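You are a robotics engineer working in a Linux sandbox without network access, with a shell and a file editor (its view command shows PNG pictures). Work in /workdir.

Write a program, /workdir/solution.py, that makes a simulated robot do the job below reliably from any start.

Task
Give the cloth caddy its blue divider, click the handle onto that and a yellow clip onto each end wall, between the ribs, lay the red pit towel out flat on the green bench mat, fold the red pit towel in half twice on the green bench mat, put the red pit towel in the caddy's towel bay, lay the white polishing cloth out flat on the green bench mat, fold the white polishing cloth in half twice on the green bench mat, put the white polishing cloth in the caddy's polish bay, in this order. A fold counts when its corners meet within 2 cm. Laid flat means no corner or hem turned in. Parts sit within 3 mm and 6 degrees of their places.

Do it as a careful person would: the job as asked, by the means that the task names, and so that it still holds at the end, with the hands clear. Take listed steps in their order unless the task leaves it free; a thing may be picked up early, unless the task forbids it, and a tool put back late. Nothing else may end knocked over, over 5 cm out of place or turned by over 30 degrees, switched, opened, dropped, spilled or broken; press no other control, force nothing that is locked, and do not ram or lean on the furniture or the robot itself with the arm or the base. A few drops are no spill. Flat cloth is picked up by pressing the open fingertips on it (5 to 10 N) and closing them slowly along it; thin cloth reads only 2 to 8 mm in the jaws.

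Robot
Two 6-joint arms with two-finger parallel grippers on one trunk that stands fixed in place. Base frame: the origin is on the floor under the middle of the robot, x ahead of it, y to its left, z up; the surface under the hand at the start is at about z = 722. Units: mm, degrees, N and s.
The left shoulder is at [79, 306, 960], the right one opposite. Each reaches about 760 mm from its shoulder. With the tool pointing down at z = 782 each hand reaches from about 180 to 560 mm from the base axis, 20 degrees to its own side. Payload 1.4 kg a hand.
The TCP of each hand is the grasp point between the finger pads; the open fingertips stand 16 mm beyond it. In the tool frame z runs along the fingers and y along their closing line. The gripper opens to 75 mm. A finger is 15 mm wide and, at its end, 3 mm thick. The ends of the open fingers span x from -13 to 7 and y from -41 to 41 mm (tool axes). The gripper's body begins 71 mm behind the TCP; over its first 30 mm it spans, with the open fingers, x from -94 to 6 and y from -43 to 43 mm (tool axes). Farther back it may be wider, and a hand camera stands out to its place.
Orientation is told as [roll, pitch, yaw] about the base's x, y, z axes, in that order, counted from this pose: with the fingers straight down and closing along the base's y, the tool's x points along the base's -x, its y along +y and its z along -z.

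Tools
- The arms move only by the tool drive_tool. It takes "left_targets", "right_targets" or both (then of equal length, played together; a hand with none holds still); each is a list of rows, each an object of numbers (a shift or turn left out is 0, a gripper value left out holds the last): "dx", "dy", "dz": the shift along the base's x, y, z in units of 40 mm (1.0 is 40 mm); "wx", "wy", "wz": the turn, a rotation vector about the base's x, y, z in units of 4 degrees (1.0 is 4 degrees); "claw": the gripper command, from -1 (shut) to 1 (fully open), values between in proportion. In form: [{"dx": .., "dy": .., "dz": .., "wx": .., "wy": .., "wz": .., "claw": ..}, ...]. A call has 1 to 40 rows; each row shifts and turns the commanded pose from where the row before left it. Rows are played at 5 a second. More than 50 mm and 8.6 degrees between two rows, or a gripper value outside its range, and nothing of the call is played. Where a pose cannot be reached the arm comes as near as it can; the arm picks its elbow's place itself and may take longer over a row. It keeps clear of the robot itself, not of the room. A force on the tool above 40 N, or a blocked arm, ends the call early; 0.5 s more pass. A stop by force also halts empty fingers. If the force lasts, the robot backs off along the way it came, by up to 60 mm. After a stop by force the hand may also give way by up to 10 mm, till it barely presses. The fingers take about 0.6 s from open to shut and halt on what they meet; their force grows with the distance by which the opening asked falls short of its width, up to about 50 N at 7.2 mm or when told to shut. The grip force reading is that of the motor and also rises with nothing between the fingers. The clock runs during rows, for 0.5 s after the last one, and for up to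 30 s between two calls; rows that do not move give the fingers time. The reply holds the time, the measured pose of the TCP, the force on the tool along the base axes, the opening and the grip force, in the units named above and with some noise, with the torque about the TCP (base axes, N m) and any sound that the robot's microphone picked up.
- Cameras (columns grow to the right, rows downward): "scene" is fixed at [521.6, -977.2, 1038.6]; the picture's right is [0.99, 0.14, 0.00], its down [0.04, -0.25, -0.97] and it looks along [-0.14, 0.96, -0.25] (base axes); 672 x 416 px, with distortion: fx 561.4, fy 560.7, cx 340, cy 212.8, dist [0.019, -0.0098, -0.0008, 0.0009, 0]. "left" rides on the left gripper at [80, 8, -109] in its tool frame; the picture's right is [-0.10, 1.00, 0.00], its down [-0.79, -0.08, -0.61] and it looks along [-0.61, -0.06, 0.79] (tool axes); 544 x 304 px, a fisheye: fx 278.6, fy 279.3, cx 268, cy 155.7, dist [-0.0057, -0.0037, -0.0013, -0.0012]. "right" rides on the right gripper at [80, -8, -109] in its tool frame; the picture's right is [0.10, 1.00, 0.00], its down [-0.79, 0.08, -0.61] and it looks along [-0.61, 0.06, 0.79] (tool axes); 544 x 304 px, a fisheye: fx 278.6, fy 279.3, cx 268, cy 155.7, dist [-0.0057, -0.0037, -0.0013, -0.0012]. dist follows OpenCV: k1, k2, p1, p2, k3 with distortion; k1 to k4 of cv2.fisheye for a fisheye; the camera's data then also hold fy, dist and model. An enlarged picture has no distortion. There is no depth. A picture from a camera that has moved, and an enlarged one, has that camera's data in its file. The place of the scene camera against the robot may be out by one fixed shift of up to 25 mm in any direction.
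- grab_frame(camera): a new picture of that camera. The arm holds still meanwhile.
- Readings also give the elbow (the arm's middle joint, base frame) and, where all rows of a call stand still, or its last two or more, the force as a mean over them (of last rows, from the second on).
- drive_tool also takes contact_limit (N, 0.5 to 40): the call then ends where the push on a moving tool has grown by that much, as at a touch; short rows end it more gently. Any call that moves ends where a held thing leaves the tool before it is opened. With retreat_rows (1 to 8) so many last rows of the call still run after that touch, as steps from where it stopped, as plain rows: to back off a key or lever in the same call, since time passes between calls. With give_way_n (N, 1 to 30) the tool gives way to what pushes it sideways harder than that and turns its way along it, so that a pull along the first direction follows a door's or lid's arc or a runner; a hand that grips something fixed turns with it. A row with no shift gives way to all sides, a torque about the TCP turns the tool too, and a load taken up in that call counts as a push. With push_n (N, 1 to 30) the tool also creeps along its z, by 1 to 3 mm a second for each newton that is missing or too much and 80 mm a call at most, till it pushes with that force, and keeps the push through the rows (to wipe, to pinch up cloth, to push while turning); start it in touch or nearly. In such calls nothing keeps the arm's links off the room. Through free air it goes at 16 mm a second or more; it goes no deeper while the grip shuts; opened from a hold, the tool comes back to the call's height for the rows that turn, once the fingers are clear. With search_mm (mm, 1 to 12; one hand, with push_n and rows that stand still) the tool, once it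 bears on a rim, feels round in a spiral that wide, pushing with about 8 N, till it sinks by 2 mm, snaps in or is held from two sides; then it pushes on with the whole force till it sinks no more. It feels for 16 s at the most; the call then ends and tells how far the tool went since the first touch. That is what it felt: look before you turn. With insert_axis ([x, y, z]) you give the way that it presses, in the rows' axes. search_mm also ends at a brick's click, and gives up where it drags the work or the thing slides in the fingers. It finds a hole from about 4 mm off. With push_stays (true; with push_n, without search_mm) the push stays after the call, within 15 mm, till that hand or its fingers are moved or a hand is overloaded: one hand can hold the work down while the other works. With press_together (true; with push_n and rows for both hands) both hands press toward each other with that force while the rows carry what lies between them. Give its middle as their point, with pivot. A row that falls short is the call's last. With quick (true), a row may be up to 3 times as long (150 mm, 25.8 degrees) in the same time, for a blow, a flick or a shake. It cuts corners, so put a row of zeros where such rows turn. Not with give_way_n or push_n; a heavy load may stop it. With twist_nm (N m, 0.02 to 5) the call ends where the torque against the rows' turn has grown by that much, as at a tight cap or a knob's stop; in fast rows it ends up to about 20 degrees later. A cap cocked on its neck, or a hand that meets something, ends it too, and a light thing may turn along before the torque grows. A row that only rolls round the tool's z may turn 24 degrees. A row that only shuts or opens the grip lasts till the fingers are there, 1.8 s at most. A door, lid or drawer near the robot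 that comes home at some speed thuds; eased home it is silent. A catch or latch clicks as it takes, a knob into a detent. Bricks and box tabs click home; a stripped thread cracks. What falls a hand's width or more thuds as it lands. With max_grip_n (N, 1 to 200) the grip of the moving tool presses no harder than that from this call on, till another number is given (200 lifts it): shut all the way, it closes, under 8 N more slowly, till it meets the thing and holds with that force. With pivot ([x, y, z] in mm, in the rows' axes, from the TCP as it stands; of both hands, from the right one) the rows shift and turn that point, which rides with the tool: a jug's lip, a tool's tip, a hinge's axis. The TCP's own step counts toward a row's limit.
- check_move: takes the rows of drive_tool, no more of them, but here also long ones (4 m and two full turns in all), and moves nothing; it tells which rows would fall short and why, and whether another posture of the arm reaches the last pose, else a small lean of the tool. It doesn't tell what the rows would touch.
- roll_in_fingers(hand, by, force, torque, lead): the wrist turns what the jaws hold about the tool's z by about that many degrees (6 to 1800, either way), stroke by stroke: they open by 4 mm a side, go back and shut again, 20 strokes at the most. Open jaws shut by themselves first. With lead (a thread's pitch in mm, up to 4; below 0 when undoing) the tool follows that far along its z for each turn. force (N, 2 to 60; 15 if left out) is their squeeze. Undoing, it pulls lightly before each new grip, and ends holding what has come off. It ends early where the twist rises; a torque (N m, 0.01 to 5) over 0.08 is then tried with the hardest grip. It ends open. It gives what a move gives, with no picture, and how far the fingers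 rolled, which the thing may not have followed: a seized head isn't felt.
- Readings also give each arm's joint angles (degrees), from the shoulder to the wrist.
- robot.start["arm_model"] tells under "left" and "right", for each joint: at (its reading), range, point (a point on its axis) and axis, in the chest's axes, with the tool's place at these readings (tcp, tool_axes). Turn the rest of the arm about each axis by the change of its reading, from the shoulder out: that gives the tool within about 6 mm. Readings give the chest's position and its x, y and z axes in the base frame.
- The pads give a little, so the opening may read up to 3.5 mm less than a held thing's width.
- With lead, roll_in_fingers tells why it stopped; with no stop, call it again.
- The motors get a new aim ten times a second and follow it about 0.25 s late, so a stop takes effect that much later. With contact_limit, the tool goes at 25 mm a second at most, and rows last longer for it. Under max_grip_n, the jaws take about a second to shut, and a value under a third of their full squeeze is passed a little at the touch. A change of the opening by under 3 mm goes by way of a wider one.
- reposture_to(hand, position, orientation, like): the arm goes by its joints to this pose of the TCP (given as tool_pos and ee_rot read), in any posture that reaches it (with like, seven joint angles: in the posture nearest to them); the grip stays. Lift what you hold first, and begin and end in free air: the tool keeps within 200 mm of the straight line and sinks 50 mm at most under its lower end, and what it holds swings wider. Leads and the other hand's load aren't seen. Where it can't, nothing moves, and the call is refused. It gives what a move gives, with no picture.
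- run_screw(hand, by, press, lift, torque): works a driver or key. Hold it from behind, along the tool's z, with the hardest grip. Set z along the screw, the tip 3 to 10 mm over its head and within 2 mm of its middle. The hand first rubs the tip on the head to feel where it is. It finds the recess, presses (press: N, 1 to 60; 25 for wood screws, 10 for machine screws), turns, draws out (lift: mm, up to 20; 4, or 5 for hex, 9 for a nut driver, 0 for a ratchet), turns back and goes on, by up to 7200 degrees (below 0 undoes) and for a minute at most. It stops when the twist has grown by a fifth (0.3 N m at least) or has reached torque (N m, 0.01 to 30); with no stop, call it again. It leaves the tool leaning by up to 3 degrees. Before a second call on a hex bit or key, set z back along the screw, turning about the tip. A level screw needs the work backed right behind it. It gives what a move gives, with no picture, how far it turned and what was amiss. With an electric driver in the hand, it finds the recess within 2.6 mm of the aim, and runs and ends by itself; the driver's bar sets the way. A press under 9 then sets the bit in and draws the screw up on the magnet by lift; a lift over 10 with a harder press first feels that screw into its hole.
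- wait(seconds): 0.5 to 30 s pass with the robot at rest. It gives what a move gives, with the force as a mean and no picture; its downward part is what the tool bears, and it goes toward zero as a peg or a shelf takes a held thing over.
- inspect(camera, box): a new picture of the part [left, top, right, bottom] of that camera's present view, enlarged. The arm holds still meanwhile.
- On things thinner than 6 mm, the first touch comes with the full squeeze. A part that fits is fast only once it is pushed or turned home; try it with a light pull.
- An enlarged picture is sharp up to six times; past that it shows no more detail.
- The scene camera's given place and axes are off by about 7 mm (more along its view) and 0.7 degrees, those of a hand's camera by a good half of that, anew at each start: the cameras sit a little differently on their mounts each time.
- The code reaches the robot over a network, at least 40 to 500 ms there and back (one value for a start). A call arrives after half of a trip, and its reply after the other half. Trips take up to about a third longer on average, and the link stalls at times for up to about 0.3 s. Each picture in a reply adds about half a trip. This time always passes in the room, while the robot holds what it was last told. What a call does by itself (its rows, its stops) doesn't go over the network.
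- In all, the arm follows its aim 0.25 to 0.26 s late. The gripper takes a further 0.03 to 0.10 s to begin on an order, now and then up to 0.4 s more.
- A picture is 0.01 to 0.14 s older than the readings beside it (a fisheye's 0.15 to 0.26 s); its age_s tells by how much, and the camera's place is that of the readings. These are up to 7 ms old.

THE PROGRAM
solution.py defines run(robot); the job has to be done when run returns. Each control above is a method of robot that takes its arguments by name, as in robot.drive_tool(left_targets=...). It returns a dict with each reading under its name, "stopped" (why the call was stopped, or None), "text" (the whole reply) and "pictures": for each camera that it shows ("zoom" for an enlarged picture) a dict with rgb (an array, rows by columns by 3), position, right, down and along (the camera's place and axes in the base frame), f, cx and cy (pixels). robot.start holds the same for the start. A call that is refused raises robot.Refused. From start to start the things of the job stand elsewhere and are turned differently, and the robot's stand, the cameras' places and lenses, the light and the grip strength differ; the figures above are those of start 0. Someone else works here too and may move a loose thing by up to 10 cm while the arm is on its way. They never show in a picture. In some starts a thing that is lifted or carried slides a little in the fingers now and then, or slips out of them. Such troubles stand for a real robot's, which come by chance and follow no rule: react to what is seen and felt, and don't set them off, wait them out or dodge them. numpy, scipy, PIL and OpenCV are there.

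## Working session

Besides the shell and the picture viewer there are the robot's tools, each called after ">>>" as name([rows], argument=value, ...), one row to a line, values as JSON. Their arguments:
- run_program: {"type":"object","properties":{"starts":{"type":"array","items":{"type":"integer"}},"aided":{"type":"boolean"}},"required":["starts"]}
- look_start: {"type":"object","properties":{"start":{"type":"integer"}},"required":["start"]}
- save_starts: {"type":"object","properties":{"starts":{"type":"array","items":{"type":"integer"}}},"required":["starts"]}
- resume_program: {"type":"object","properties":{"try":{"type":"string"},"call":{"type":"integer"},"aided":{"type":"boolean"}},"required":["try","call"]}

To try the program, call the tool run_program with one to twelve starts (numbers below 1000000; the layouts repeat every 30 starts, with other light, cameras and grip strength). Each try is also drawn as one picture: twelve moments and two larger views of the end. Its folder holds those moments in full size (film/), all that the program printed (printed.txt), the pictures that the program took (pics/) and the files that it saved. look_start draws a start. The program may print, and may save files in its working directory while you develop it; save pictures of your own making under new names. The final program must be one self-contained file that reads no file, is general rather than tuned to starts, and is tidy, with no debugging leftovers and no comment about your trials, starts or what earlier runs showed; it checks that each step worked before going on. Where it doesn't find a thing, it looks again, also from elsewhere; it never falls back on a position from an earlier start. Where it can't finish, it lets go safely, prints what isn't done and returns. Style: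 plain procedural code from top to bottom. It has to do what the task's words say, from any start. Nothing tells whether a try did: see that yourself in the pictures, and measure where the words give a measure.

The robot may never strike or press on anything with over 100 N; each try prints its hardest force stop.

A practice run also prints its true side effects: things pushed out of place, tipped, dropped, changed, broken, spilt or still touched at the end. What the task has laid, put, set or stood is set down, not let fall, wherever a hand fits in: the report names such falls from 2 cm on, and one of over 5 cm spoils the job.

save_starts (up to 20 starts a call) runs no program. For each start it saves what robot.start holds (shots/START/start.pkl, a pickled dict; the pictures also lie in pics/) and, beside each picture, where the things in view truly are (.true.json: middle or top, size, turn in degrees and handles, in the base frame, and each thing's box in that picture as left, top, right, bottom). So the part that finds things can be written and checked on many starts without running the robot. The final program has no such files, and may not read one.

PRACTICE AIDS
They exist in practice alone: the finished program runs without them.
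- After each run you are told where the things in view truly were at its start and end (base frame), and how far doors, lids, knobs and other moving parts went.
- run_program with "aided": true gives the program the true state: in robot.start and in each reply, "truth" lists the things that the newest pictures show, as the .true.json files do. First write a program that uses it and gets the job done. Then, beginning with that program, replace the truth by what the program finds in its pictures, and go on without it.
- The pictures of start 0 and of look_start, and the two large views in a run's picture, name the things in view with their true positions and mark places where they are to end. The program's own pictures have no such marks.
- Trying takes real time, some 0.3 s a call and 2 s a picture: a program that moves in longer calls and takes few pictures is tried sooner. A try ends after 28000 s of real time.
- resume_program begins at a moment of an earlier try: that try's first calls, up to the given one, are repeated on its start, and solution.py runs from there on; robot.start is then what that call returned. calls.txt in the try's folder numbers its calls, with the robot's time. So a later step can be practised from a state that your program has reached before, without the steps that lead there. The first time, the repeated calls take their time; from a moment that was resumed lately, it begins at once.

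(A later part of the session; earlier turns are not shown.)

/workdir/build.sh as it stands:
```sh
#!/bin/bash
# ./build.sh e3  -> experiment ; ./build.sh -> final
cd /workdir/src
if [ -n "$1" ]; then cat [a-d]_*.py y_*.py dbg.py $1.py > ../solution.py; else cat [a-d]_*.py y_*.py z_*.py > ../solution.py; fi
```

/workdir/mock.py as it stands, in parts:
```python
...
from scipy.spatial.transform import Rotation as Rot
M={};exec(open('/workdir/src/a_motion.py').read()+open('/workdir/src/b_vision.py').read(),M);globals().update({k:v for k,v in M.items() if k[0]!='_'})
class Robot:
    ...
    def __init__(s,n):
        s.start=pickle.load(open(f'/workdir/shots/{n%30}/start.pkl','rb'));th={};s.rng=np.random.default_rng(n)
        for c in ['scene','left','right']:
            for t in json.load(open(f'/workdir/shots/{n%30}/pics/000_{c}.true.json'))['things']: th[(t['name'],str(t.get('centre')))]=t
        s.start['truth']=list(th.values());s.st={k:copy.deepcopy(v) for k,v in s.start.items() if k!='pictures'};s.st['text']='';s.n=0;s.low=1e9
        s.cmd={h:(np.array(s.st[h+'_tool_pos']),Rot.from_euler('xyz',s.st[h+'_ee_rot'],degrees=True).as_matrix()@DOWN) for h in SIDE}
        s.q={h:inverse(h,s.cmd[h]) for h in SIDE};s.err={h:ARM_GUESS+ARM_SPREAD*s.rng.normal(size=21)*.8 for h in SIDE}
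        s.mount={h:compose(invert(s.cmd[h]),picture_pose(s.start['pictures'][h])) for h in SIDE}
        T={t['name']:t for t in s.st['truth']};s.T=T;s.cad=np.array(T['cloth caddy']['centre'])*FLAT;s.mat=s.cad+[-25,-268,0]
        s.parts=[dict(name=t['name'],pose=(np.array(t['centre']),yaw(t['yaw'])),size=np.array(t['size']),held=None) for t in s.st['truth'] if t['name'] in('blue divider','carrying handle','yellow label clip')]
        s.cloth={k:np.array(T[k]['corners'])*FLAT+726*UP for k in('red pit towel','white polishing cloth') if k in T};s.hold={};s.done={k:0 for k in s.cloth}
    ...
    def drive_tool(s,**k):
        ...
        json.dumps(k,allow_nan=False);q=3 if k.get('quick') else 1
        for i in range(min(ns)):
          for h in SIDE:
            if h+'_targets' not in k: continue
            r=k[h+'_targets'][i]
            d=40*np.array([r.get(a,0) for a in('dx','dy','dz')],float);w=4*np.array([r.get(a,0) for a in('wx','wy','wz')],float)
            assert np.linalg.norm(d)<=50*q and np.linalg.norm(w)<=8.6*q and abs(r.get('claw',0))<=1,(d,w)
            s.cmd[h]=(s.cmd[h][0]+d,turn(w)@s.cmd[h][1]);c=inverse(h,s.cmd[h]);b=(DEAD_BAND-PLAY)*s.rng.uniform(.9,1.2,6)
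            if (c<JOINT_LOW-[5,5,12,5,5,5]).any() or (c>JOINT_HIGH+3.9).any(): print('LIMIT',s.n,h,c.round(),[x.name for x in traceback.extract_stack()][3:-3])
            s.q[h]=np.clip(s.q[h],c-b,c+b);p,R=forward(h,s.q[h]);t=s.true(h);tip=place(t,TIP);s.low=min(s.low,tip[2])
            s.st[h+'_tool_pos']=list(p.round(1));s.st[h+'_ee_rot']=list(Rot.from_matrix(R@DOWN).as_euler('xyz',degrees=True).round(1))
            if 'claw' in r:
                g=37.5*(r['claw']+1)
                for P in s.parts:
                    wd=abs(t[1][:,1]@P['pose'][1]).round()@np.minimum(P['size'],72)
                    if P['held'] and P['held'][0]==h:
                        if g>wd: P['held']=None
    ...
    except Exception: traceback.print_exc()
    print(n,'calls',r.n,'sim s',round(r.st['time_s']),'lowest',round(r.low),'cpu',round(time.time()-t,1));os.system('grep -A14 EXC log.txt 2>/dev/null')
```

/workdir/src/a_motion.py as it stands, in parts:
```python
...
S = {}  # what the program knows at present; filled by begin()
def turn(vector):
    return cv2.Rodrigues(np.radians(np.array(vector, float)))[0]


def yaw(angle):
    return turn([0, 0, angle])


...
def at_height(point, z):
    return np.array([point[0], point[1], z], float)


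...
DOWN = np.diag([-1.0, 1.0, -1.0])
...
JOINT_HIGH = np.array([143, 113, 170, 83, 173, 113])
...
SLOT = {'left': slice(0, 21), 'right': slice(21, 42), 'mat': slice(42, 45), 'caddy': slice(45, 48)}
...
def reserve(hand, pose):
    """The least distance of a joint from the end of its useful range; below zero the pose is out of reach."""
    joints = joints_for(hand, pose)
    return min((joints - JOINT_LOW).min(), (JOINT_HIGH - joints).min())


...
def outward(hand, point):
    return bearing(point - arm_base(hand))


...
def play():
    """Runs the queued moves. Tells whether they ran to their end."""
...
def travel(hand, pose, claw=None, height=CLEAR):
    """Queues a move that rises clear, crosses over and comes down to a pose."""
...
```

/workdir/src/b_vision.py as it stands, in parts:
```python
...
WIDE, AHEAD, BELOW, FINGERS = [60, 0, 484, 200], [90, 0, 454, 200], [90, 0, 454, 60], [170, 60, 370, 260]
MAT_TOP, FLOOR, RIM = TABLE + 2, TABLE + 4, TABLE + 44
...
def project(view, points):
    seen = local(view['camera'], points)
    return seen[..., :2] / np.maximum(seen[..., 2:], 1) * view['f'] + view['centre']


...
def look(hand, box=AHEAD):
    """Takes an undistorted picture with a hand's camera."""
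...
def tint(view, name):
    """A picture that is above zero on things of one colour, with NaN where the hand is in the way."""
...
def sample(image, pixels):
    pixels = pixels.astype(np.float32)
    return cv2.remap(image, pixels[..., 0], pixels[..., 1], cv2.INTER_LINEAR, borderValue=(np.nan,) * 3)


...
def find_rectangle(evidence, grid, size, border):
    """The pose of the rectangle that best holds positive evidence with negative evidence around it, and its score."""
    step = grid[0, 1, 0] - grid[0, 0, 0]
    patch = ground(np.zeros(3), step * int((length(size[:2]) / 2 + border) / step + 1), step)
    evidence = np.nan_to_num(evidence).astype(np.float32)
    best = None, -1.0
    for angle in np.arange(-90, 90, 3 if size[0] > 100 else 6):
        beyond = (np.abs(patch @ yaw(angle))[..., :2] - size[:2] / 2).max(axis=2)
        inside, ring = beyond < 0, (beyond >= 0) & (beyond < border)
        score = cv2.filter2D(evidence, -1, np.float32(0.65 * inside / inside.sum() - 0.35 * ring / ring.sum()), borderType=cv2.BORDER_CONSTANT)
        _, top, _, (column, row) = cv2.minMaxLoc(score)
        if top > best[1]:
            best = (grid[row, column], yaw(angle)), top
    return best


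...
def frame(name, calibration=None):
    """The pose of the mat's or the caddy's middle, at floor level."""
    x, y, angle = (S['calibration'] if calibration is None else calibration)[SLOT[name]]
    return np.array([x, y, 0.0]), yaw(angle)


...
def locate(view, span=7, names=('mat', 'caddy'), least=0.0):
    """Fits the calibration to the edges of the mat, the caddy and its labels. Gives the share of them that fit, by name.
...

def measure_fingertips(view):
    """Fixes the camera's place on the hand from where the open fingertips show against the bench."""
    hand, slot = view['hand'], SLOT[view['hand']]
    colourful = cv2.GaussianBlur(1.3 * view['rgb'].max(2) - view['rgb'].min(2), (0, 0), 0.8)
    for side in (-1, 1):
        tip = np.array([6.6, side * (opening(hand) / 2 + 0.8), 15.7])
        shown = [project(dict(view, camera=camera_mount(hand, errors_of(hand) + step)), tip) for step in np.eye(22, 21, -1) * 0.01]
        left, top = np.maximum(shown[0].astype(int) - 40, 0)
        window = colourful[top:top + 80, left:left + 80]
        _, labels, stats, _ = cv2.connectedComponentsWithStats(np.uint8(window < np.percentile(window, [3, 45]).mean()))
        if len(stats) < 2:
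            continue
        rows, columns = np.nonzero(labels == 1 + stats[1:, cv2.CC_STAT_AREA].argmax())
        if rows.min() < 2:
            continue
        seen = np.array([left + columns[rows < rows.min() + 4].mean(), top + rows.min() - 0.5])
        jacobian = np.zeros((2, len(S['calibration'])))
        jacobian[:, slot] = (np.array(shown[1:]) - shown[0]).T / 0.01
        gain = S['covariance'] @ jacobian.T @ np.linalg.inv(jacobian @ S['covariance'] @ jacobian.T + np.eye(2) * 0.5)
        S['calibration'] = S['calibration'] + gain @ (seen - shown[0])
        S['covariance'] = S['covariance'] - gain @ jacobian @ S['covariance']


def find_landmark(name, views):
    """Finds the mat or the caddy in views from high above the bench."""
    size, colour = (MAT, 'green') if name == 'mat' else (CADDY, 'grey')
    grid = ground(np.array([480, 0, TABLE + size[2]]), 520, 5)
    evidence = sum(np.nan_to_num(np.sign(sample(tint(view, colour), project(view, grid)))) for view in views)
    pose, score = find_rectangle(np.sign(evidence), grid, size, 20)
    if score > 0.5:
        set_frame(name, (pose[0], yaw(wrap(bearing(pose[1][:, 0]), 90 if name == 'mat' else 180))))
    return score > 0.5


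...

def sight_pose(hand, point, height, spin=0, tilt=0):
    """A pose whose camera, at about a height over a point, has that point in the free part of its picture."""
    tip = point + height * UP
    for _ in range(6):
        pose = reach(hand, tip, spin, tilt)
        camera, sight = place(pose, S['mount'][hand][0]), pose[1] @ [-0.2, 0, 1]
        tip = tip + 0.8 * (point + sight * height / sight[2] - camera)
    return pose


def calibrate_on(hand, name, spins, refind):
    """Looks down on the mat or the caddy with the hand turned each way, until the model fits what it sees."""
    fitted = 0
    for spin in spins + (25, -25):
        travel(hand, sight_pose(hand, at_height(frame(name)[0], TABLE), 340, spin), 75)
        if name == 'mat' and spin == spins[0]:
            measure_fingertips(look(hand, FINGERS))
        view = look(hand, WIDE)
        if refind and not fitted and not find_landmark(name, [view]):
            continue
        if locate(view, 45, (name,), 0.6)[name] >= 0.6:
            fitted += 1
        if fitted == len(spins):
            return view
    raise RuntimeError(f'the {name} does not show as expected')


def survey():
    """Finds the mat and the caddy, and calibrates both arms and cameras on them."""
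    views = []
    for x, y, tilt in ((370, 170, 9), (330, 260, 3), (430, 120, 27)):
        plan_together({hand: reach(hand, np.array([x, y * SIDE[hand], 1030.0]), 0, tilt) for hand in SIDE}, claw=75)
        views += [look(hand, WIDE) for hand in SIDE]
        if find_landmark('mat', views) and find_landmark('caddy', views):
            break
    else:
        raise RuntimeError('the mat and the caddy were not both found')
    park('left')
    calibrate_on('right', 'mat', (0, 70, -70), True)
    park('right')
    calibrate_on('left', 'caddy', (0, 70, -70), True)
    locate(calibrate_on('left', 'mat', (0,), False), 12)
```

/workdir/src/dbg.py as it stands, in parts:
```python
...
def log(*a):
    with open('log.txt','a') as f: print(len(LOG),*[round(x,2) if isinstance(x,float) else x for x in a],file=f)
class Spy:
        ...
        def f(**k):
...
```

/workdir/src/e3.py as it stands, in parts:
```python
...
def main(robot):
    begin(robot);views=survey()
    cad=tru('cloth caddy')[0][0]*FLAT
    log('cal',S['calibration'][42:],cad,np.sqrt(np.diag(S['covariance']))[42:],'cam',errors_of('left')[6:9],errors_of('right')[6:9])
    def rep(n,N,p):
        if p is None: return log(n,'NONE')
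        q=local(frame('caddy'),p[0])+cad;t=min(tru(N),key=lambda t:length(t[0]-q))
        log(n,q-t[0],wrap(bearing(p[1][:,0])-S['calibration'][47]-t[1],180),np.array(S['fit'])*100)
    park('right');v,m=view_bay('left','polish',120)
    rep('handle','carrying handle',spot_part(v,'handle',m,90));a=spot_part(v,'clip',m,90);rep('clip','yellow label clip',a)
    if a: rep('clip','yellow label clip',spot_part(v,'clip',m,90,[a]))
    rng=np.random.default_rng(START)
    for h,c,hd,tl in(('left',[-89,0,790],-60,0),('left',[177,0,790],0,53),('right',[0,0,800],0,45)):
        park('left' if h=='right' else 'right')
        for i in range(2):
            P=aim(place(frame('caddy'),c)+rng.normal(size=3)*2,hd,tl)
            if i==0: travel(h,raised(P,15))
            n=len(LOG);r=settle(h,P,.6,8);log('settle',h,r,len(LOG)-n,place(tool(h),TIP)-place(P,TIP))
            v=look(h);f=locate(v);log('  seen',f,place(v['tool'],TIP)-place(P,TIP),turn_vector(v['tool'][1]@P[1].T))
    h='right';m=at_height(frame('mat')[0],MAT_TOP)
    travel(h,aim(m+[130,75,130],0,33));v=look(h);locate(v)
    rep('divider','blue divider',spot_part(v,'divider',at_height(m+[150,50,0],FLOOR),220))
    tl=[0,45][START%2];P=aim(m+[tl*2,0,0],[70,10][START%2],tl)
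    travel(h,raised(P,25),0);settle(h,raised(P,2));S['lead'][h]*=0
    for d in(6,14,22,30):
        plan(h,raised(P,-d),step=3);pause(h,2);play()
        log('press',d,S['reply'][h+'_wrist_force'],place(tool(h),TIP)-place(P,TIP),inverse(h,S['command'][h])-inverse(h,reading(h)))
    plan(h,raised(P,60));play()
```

View /workdir/v/a.png

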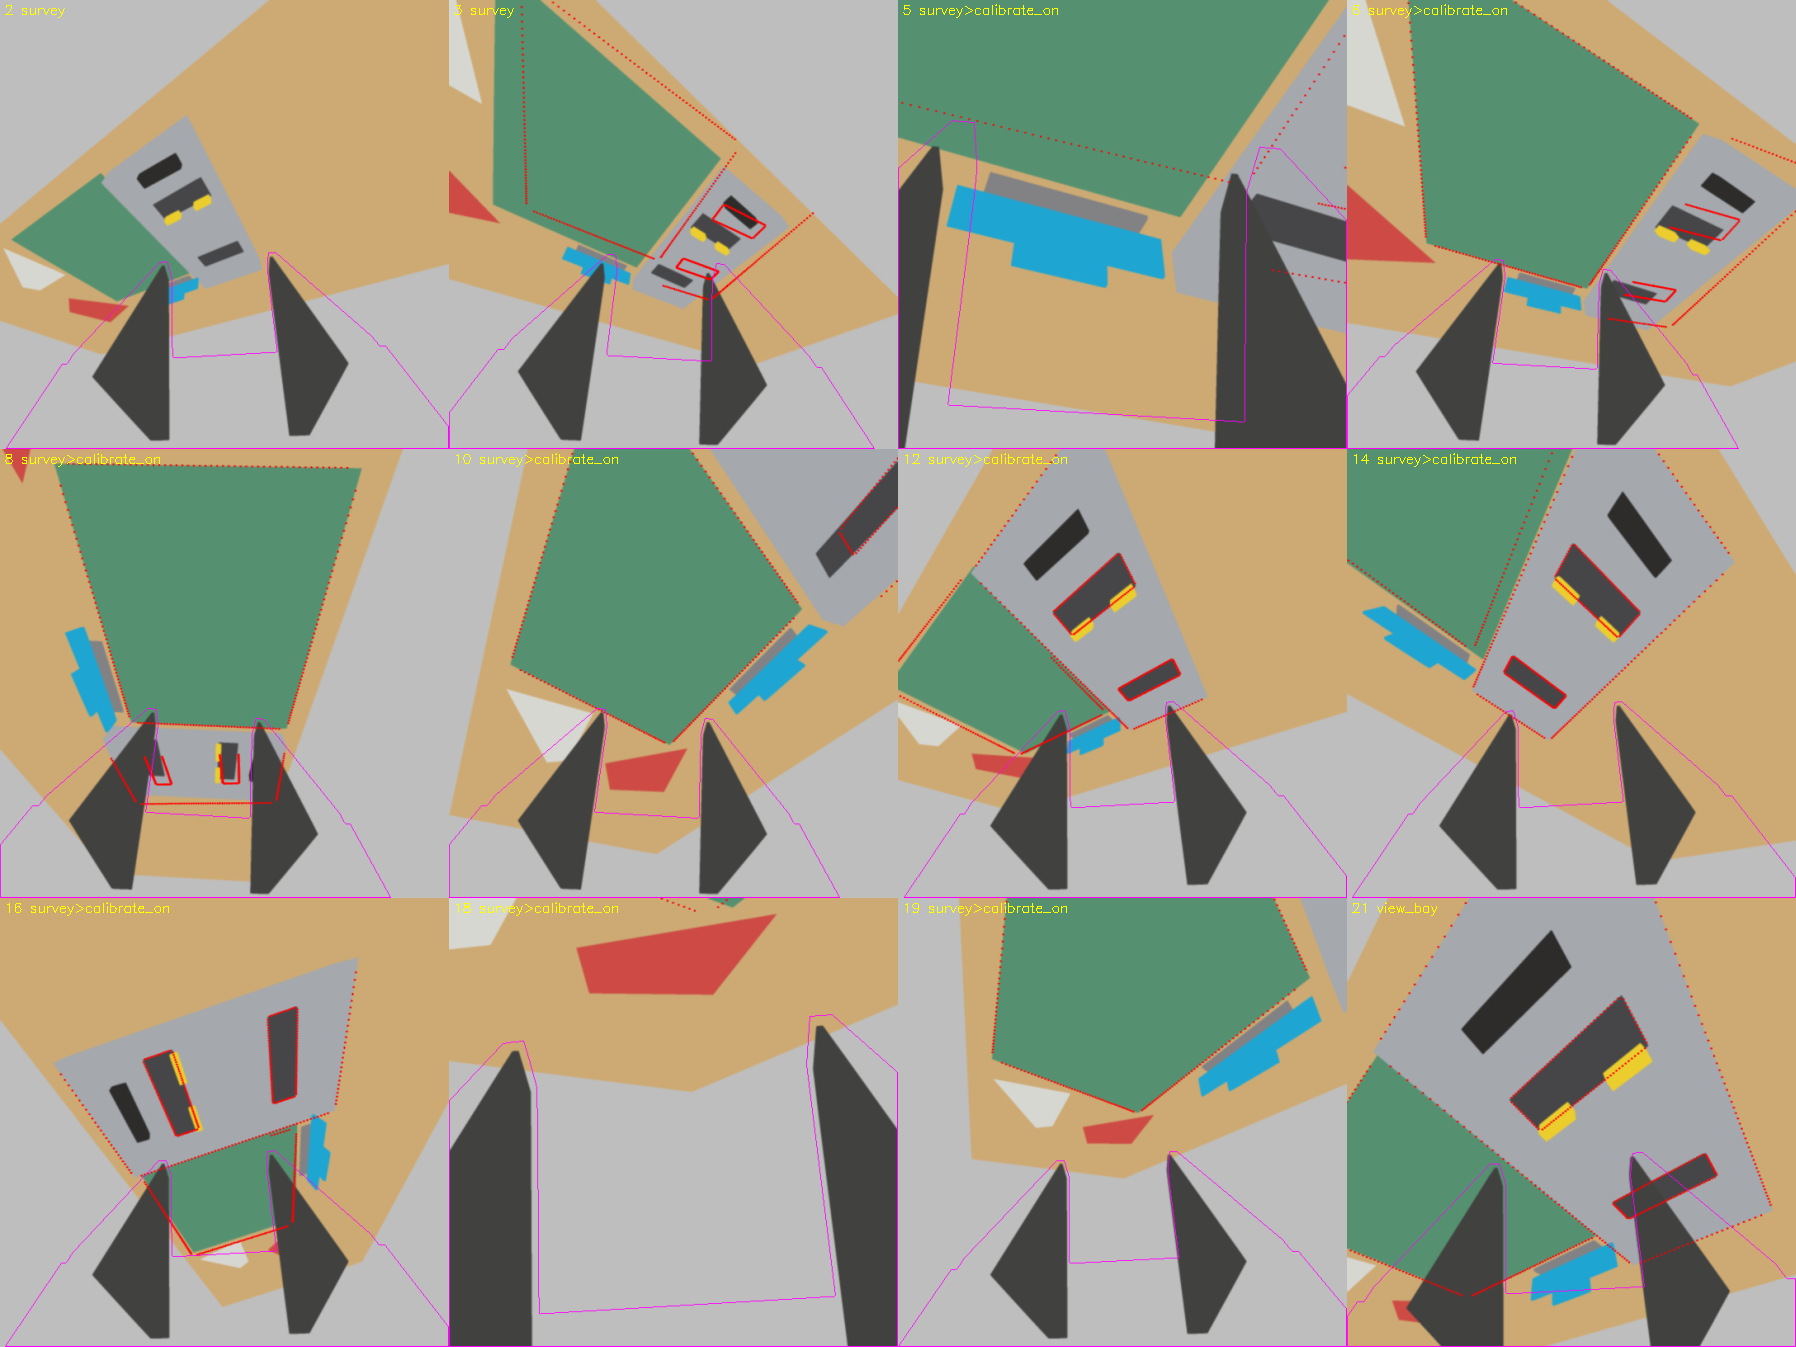

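```bash
cd /workdir && python3 - <<'E'
p='/workdir/src/b_vision.py';s=open(p).read()
i=s.index("def sight_pose(");j=s.index("def calibrate_on(")
s=s[:i]+'''def sight_pose(hand, point, height, spin=0, slant=0.2):
    """A pose whose camera, at a height over a point, sees it at a slant to the fingers' direction (the tips are at 0.58)."""
    poses = []
    for tilt in range(0, 62, 2):
        rotation = yaw(outward(hand, point)) @ turn([0, -tilt, 0]) @ yaw(spin) @ DOWN
        sight = rotation @ [-slant, 0, 1]
        poses.append((point + sight * height / min(sight[2], -0.3) - rotation @ S['mount'][hand][0], rotation))
        if reserve(hand, poses[-1]) > 4:
            return poses[-1]
    return max(poses, key=lambda pose: reserve(hand, pose))


'''+s[j:]
s=s.replace('''        if name == 'mat' and spin == spins[0]:
            measure_fingertips(look(hand, FINGERS))
''','')
s=s.replace('''def measure_fingertips(view):''','''def measure_fingertips(hand):''').replace('''    hand, slot = view['hand'], SLOT[view['hand']]
''','''    travel(hand, sight_pose(hand, at_height(frame('mat')[0], MAT_TOP), 230, slant=0.58), 75)
    view, slot = look(hand, FINGERS), SLOT[hand]
''').replace("show against the bench.","show against the mat.").replace("colourful = cv2.GaussianBlur(1.3 * view['rgb'].max(2) - view['rgb'].min(2)","greenness = cv2.GaussianBlur(view['rgb'][..., 1] - view['rgb'][..., 0]").replace("colourful[","greenness[").replace("[3, 45]","[3, 60]")
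s=s.replace('''    calibrate_on('right', 'mat', (0, 70, -70), True)
''','''    measure_fingertips('right')
    calibrate_on('right', 'mat', (0, 70, -70), True)
''').replace('''    calibrate_on('left', 'caddy', (0, 70, -70), True)
    locate(calibrate_on('left', 'mat', (0,), False), 12)
''','''    play()
    measure_fingertips('left')
    calibrate_on('left', 'mat', (0,), False)
    locate(calibrate_on('left', 'caddy', (0, 70, -70), True), 12)
''')
s=s.replace('''    pose, score = find_rectangle(np.sign(evidence), grid, size, 20)
''','''    wood = np.any([sample(tint(view, 'wood'), project(view, grid)) > 0 for view in views], axis=0)
    bench = np.zeros(wood.shape, np.uint8)
    if wood.any():
        cv2.fillConvexPoly(bench, cv2.convexHull(cv2.findNonZero(np.uint8(wood))), 1)
    pose, score = find_rectangle(np.sign(evidence) * bench, grid, size, 20)
''').replace("0.65 * inside / inside.sum() - 0.35 * ring","0.6 * inside / inside.sum() - 0.4 * ring")
open(p,'w').write(s)
p='/workdir/mock.py';s=open(p).read()
s=s.replace("(c>JOINT_HIGH+3.9).any(): print('LIMIT',s.n,h,c.round(),[x.name for x in traceback.extract_stack()][3:-3])","(c>JOINT_HIGH+3.9).any(): s.lim.setdefault('>'.join([x.name for x in traceback.extract_stack()][3:-3]),(s.n,h,c.round().tolist()))").replace("s.n=0;s.low=1e9","s.n=0;s.low=1e9;s.lim={}").replace("round(time.time()-t,1));os.system('grep -A14 EXC log.txt 2>/dev/null')","round(time.time()-t,1),list(r.lim.items())[:2],flush=True);os.system('grep -A14 EXC log.txt 2>/dev/null|grep -v \"\\\\^\"|tail -8')")
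open(p,'w').write(s)
p='/workdir/src/e3.py';s=open(p).read()
s=s.replace("log('  seen',f,","log('  seen',round(f['caddy'],2),")
open(p,'w').write(s)
E
./build.sh e3 && timeout 300 python3 mock.py 0 29 25 1 17 7 2 3 4 5 ; grep -h " cal \| divider" /tmp/mock_start{0,25,1,17,7}/log.txt
```

```text
0 calls 75 sim s 116 lowest 694 cpu 2.2 []
29 calls 78 sim s 116 lowest 696 cpu 2.1 []
25 calls 84 sim s 123 lowest 694 cpu 2.1 []
1 calls 64 sim s 98 lowest 695 cpu 2.1 []
17 calls 86 sim s 126 lowest 694 cpu 2.3 []
7 calls 67 sim s 103 lowest 694 cpu 2.2 []
2 calls 76 sim s 116 lowest 695 cpu 2.3 []
3 calls 86 sim s 125 lowest 695 cpu 2.2 []
4 calls 68 sim s 106 lowest 695 cpu 2.2 []
5 calls 87 sim s 128 lowest 694 cpu 2.3 []
22 cal [ 436.1 -179.4   -1.0  465.0   87.8   -0.9] [460.0  93.0   0.0] [3.2 3.7 0.5 2.9 3.7 0.5] cam [ 2.1  2.2 -2.0] [-3.1 -0.7  0.2]
63 divider [-0.4  0.6  0.0] -0.08 [ 52.3 100.0]
22 cal [ 433.2 -272.8    0.1  457.5   -5.5    0.1] [460.0  -7.0   0.0] [3.4 3.7 0.5 2.8 3.7 0.5] cam [ 1.9 -1.6  5.2] [-4.0 -1.3  0.7]
76 divider [-0.3  0.7  0.0] -0.01 [ 56.6 100.0]
22 cal [ 380.3 -226.9   -0.4  407.3   40.1   -0.5] [410.0  43.0   0.0] [3.3 3.5 0.5 2.8 3.5 0.5] cam [-1.8  1.0  0.7] [-2.0  0.5  0.2]
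55 divider [-0.3  0.3  0.0] 0.02 [ 53.7 100.0]
22 cal [ 485.7 -179.5   -0.7  513.1   86.4   -0.6] [510.0  93.0   0.0] [3.2 4.0 0.5 2.8 3.9 0.5] cam [-3.0 -2.3 -0.9] [ 3.7 -4.9 -4.6]
74 divider [-0.2  0.7  0.0] 0.08 [ 56.6 100.0]
22 cal [ 385.4 -171.3   -0.2  411.0   95.6   -0.2] [410.0  93.0   0.0] [3.2 3.5 0.5 2.9 3.5 0.5] cam [-0.6  3.2 -1.4] [-2.1  0.8 -0.0]
61 divider [-0.3  0.7  0.0] -0.03 [ 56.0 100.0]
```

```bash
cd /workdir; ls; ls src runs | head -80; wc -l src/*.py; cat build.sh
```

```text
build.sh
cal0.py
lib.py
mock.py
mont.py
obs.pkl
obs2.pkl
pics
runs
shots
show.py
solution.py
src
start0
sysid.pkl
t1.py
t10.py
t11.py
t12.py
t13.py
t14.py
t15.py
t16.py
t2.py
t3.py
t4.py
t5.py
t6.py
t7.py
t8.py
t9.py
v
runs:
003_start0
004_start2
004_start20
004_start6
004_start9
005_start12
005_start2
005_start20
005_start30
005_start31
005_start37
005_start5
005_start54
005_start6
005_start9
006_start1
006_start12
006_start2
006_start20
006_start3
006_start30
006_start31
006_start37
006_start5
006_start54
006_start6
006_start9

src:
a_motion.py
b_vision.py
c_parts.py
dbg.py
e2.py
e3.py
p0_base.py
y_begin.py
  327 src/a_motion.py
  332 src/b_vision.py
   84 src/c_parts.py
   38 src/dbg.py
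   92 src/e2.py
   30 src/e3.py
   98 src/p0_base.py
   11 src/y_begin.py
 1012 total
#!/bin/bash
# ./build.sh e3  -> experiment ; ./build.sh -> final
cd /workdir/src
if [ -n "$1" ]; then cat [a-d]_*.py y_*.py dbg.py $1.py > ../solution.py; else cat [a-d]_*.py y_*.py z_*.py > ../solution.py; fi
```

```bash
cd /workdir; cat src/a_motion.py
```

```text
"""Assembles the cloth caddy, then lays out, folds and stows the towel and the polishing cloth.

Lengths are in mm, angles in degrees. A pose is a pair (position, rotation matrix) in the base frame.
"""
import cv2
import numpy as np
from scipy.spatial.transform import Rotation

# ---------------------------------------------------------------- geometry

UP = np.array([0.0, 0.0, 1.0])
FLAT = np.array([1.0, 1.0, 0.0])
S = {}  # what the program knows at present; filled by begin()


def turn(vector):
    return cv2.Rodrigues(np.radians(np.array(vector, float)))[0]


def yaw(angle):
    return turn([0, 0, angle])


def turn_vector(rotation):
    return Rotation.from_matrix(rotation).as_rotvec(degrees=True)


def length(vector):
    return np.linalg.norm(vector, axis=-1)


def unit(vector):
    vector = np.asarray(vector, float)
    return vector / (length(vector)[..., None] + 1e-12)


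def bearing(vector):
    return np.degrees(np.arctan2(vector[1], vector[0]))


def wrap(angle, period=360):
    return (angle + period / 2) % period - period / 2


def place(pose, points):
    """From a pose's own frame to the frame that the pose is given in."""
    return pose[0] + np.asarray(points, float) @ pose[1].T


def local(pose, points):
    return (np.asarray(points, float) - pose[0]) @ pose[1]


def compose(a, b):
    return place(a, b[0]), a[1] @ b[1]


def invert(pose):
    return -pose[0] @ pose[1], pose[1].T


def raised(pose, height):
    return pose[0] + height * UP, pose[1]


def at_height(point, z):
    return np.array([point[0], point[1], z], float)


# ---------------------------------------------------------------- the arms

SIDE = {'left': 1, 'right': -1}
DOWN = np.diag([-1.0, 1.0, -1.0])
TIP = np.array([4.0, 0.0, 16.0])  # the fingertips, in the tool frame
UPPER_ARM, FOREARM, WRIST, ELBOW_BEND = 264.0, 252.2, 74.0, np.radians(13.77)
FLANGE = np.array([44.06, 0.0, 166.3])
JOINT_LOW = np.array([-143, -83, 42, -83, 7, -113])
JOINT_HIGH = np.array([143, 113, 170, 83, 173, 113])
DEAD_BAND = np.array([0.5, 1.1, 0.95, 0.83, 0.84, 0.85])  # how far friction and play keep a joint behind its command
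PLAY = np.array([0.2, 0.06, 0.05, 0.08, 0.12, 0.2])
STIFFNESS = np.array([80.0, 80.0, 80.0, 10.0, 10.0, 10.0])  # N m per radian
TABLE = 722.0
CLEAR = TABLE + 115  # a TCP this high passes over everything on the bench

# Calibration, estimated from the pictures. For each arm: joint offsets (6), the camera's shift and turn on its
# mount (6), the arm base's shift and turn (6) and sag (3). For the mat and the caddy: x, y and yaw.
SLOT = {'left': slice(0, 21), 'right': slice(21, 42), 'mat': slice(42, 45), 'caddy': slice(45, 48)}
ARM_GUESS = np.r_[0, -0.5, np.zeros(16), 0.04, 0.03, 0.6]
ARM_SPREAD = np.r_[0.8, 0.8, 1, 1.3, 1.7, 2.7, [3] * 3, [0.35] * 3, [3] * 3, [0.4] * 3, 0.03, 0.1, 0.3]


def arm_base(hand):
    return np.array([60.0, 300.0 * SIDE[hand], 960.0])


def forward(hand, joints):
    swing, shoulder, elbow, wrist, roll, spin = np.radians(joints)
    out = np.array([np.cos(swing), np.sin(swing), 0])
    side = np.array([-out[1], out[0], 0])
    pitch = shoulder + elbow + wrist
    links = np.array([UPPER_ARM, FOREARM, WRIST])
    slopes = np.array([shoulder, shoulder + elbow - ELBOW_BEND, pitch])
    centre = arm_base(hand) + out * (20 + links @ np.sin(slopes)) + UP * (links @ np.cos(slopes))
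    ahead = out * np.sin(pitch) + UP * np.cos(pitch)
    x = out * np.cos(pitch) - UP * np.sin(pitch)
    y = side * np.sin(roll) - ahead * np.cos(roll)
    rotation = np.column_stack([x * np.cos(spin) + y * np.sin(spin), y * np.cos(spin) - x * np.sin(spin),
                                ahead * np.sin(roll) + side * np.cos(roll)])
    return centre + rotation @ FLANGE, rotation


def inverse(hand, pose):
    """Joint angles for a pose; the elbow comes out straight if the pose is too far away."""
    centre = pose[0] - pose[1] @ FLANGE - arm_base(hand)
    swing = np.arctan2(centre[1], centre[0])
    out = np.array([np.cos(swing), np.sin(swing), 0])
    side = np.array([-out[1], out[0], 0])
    z = pose[1][:, 2]
    pitch = np.arctan2(z @ out, z[2]) % (2 * np.pi)
    radius, height = centre @ out - 20 - WRIST * np.sin(pitch), centre[2] - WRIST * np.cos(pitch)
    bend = np.arccos(min(1, (radius ** 2 + height ** 2 - UPPER_ARM ** 2 - FOREARM ** 2) / (2 * UPPER_ARM * FOREARM)))
    shoulder = np.arctan2(radius, height) - np.arctan2(FOREARM * np.sin(bend), UPPER_ARM + FOREARM * np.cos(bend))
    roll = np.arccos(max(-1, min(1, z @ side)))
    x = out * np.cos(pitch) - UP * np.sin(pitch)
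    y = side * np.sin(roll) - (out * np.sin(pitch) + UP * np.cos(pitch)) * np.cos(roll)
    spin = np.arctan2(y @ pose[1][:, 0], x @ pose[1][:, 0])
    return np.degrees([swing, shoulder, bend + ELBOW_BEND, pitch - shoulder - bend - ELBOW_BEND, roll, spin])


def joint_error(errors, joints):
    """By how much the true joint angles exceed the motors' readings."""
    _, shoulder, elbow, wrist, roll, _ = np.radians(joints)
    on_wrist = (0.74 + 0.6 * np.sin(roll)) * np.sin(shoulder + elbow + wrist)
    on_elbow = on_wrist + 4.5 * np.sin(shoulder + elbow - ELBOW_BEND)
    error = errors[:6].copy()
    error[1:4] += errors[18:21] * [on_elbow + 7.9 * np.sin(shoulder), on_elbow, on_wrist]
    return error


def base_error(hand, errors):
    rotation = turn(errors[15:18])
    return arm_base(hand) + errors[12:15] - rotation @ arm_base(hand), rotation


def errors_of(hand):
    return S['calibration'][SLOT[hand]]


def reading(hand):
    rotation = Rotation.from_euler('xyz', S['reply'][hand + '_ee_rot'], degrees=True).as_matrix()
    return np.array(S['reply'][hand + '_tool_pos'], float), rotation @ DOWN


def opening(hand):
    return S['reply'][hand + '_opening']


def true_joints(hand, read, errors):
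    joints = inverse(hand, read)
    return joints + joint_error(errors, joints) - PLAY * np.tanh((inverse(hand, S['command'][hand]) - joints) / 0.3)


def true_pose(hand, read, errors):
    return compose(base_error(hand, errors), forward(hand, true_joints(hand, read, errors)))


def tool(hand):
    """Where the TCP truly is."""
    return true_pose(hand, reading(hand), errors_of(hand))


def joints_for(hand, pose):
    return inverse(hand, compose(invert(base_error(hand, errors_of(hand))), pose))


def goal(hand):
    """Where the TCP will be after the moves planned so far."""
    return compose(base_error(hand, errors_of(hand)), forward(hand, S['goal'][hand]))


def reserve(hand, pose):
    """The least distance of a joint from the end of its useful range; below zero the pose is out of reach."""
    joints = joints_for(hand, pose)
    return min((joints - JOINT_LOW).min(), (JOINT_HIGH - joints).min())


def aim(point, heading, tilt):
    """The pose with the fingertips at a point, leaning so that they point along a heading, with the jaws level."""
    rotation = yaw(heading) @ turn([0, -tilt, 0]) @ DOWN
    return point - rotation @ TIP, rotation


def outward(hand, point):
    return bearing(point - arm_base(hand))


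def reach(hand, point, spin=0, tilt=0):
    """A pose with the fingertips at a point, leaning outward as nearly by the given tilt as the arm allows."""
    poses = []
    for lean in sorted(range(-30, 90, 3), key=lambda lean: abs(lean - tilt)):
        rotation = yaw(outward(hand, point)) @ turn([0, -lean, 0]) @ yaw(spin) @ DOWN
        poses.append((point - rotation @ TIP, rotation))
        if reserve(hand, poses[-1]) > 4:
            return poses[-1]
    return max(poses, key=lambda pose: reserve(hand, pose))


# ---------------------------------------------------------------- moving

def forget_command(hand):
    """After a stop the robot takes the place where the hand stands as its new command."""
    S['command'][hand] = reading(hand)
    S['goal'][hand] = true_joints(hand, reading(hand), errors_of(hand))
    S['lead'][hand] = np.zeros(6)
    S['push'][hand] = np.zeros(3)


def queue_row(hand):
    """Queues the command that takes the joints to their goal against friction and makes them give the push."""
    joints = S['goal'][hand]
    command = joints - joint_error(errors_of(hand), joints) + S['lead'][hand]
    if S['push'][hand].any():
        tip = place(forward(hand, joints), TIP)
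        levers = np.array([place(forward(hand, joints + step), TIP) - tip for step in np.eye(6) * np.degrees(0.001)])
        command += np.degrees(levers @ S['push'][hand] / STIFFNESS)
    S['queue'][hand].append((forward(hand, np.clip(command, JOINT_LOW - [4, 4, 20, 4, 4, 4], JOINT_HIGH + 4)), S['claw'][hand]))


def route(hand, pose, count):
    """Joint angles along the straight line to a pose, or straight through joint space if that line can't be held."""
    start, first, last = goal(hand), S['goal'][hand], joints_for(hand, pose)
    swing = turn_vector(pose[1] @ start[1].T)
    shares = np.arange(count + 1) / count
    path = np.array([joints_for(hand, (start[0] + share * (pose[0] - start[0]), turn(share * swing) @ start[1])) for share in shares])
    low, high = np.min([JOINT_LOW, first, last], 0) - 2, np.max([JOINT_HIGH, first, last], 0) + 2
    if (path < low).any() or (path > high).any() or np.abs(np.diff(path, axis=0)).max() > 30:
        path = first + shares[:, None] * (last - first)
    return path[1:]


def rows_needed(hand, pose, step):
    swing = max(length(turn_vector(pose[1] @ goal(hand)[1].T)), abs(joints_for(hand, pose)[5] - S['goal'][hand][5]) * 0.8)
    return int(max(length(pose[0] - goal(hand)[0]) / step, swing / 7)) + 1


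def plan(hand, pose=None, claw=None, step=35, rows=None, push=None):
    """Queues a move (step: mm a row). The opening and the force on what the tips touch change evenly along it."""
    pose = pose or goal(hand)
    count = rows or rows_needed(hand, pose, step)
    for index, joints in enumerate(route(hand, pose, count)):
        S['lead'][hand] = np.clip(S['lead'][hand] + (joints - S['goal'][hand]) * DEAD_BAND / 0.2, -DEAD_BAND, DEAD_BAND)
        S['goal'][hand] = joints
        if claw is not None:
            S['claw'][hand] += (claw - S['claw'][hand]) / (count - index)
        if push is not None:
            S['push'][hand] = S['push'][hand] + (push - S['push'][hand]) / (count - index)
        queue_row(hand)


def pause(hand, rows):
    for _ in range(rows):
        queue_row(hand)


def plan_together(poses, step=35, **options):
    """Queues moves of one or both hands that begin and end at the same time."""
    longest = max(len(S['queue'][hand]) for hand in poses)
    count = max(rows_needed(hand, pose, step) for hand, pose in poses.items())
    for hand, pose in poses.items():
        pause(hand, longest - len(S['queue'][hand]))
        plan(hand, pose, rows=count, **options)


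def play():
    """Runs the queued moves. Tells whether they ran to their end."""
    hands = [hand for hand in SIDE if S['queue'][hand]]
    rows = {hand: [] for hand in hands}
    for index in range(max(len(queue) for queue in S['queue'].values())):
        steps = {}
        for hand in hands:
            pose, claw = S['queue'][hand][min(index, len(S['queue'][hand]) - 1)]
            steps[hand] = pose[0] - S['command'][hand][0], turn_vector(pose[1] @ S['command'][hand][1].T), claw
            S['command'][hand] = pose
        parts = 1 + int(max(max(length(shift) / 49.5, length(swing) / 8.5) for shift, swing, _ in steps.values()))
        for hand, (shift, swing, claw) in steps.items():
            values = np.r_[shift / 40 / parts, swing / 4 / parts, np.clip(claw / 37.5 - 1, -1, 1)]
            rows[hand] += [dict(zip(('dx', 'dy', 'dz', 'wx', 'wy', 'wz', 'claw'), values.tolist()))] * parts
    S['queue'] = {hand: [] for hand in SIDE}
    for first in range(0, len(rows[hands[0]]) if hands else 0, 40):
        S['reply'] = S['robot'].drive_tool(**{hand + '_targets': rows[hand][first:first + 40] for hand in hands})
        if S['reply']['stopped'] or 'out of reach' in S['reply']['text']:
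            for hand in hands:
                forget_command(hand)
            return False
    return True


def travel(hand, pose, claw=None, height=CLEAR):
    """Queues a move that rises clear, crosses over and comes down to a pose."""
    start = goal(hand)
    if length((pose[0] - start[0]) * FLAT) > 12 or length(turn_vector(pose[1] @ start[1].T)) > 10:
        if start[0][2] < height - 5:
            plan(hand, raised(start, height - start[0][2]))
        plan(hand, raised(pose, max(0, height - pose[0][2])), claw, step=42)
    plan(hand, pose, claw, step=25)


def settle(hand, pose, tolerance=1.0, tries=6):
    """Goes to a nearby pose and works each joint through its friction until the fingertips are there."""
    plan(hand, pose, step=6)
    for attempt in range(tries + 1):
        pause(hand, 1)
        if not play():
            plan(hand, pose, step=6)
            play()
        now = tool(hand)
        if length(place(now, TIP) - place(pose, TIP)) < tolerance and length(turn_vector(now[1] @ pose[1].T)) < tolerance:
            return True
        if attempt < tries:
            missing = S['goal'][hand] - joints_for(hand, now)
            way = np.sign(missing)
            pull = way * np.clip((missing + S['lead'][hand]) * way, 0.7 * DEAD_BAND, 1.7 * DEAD_BAND)
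            S['lead'][hand] = np.where(np.abs(missing) > [0.05, 0.06, 0.08, 0.12, 0.12, 0.25], pull, S['lead'][hand])
            queue_row(hand)
    return False
```

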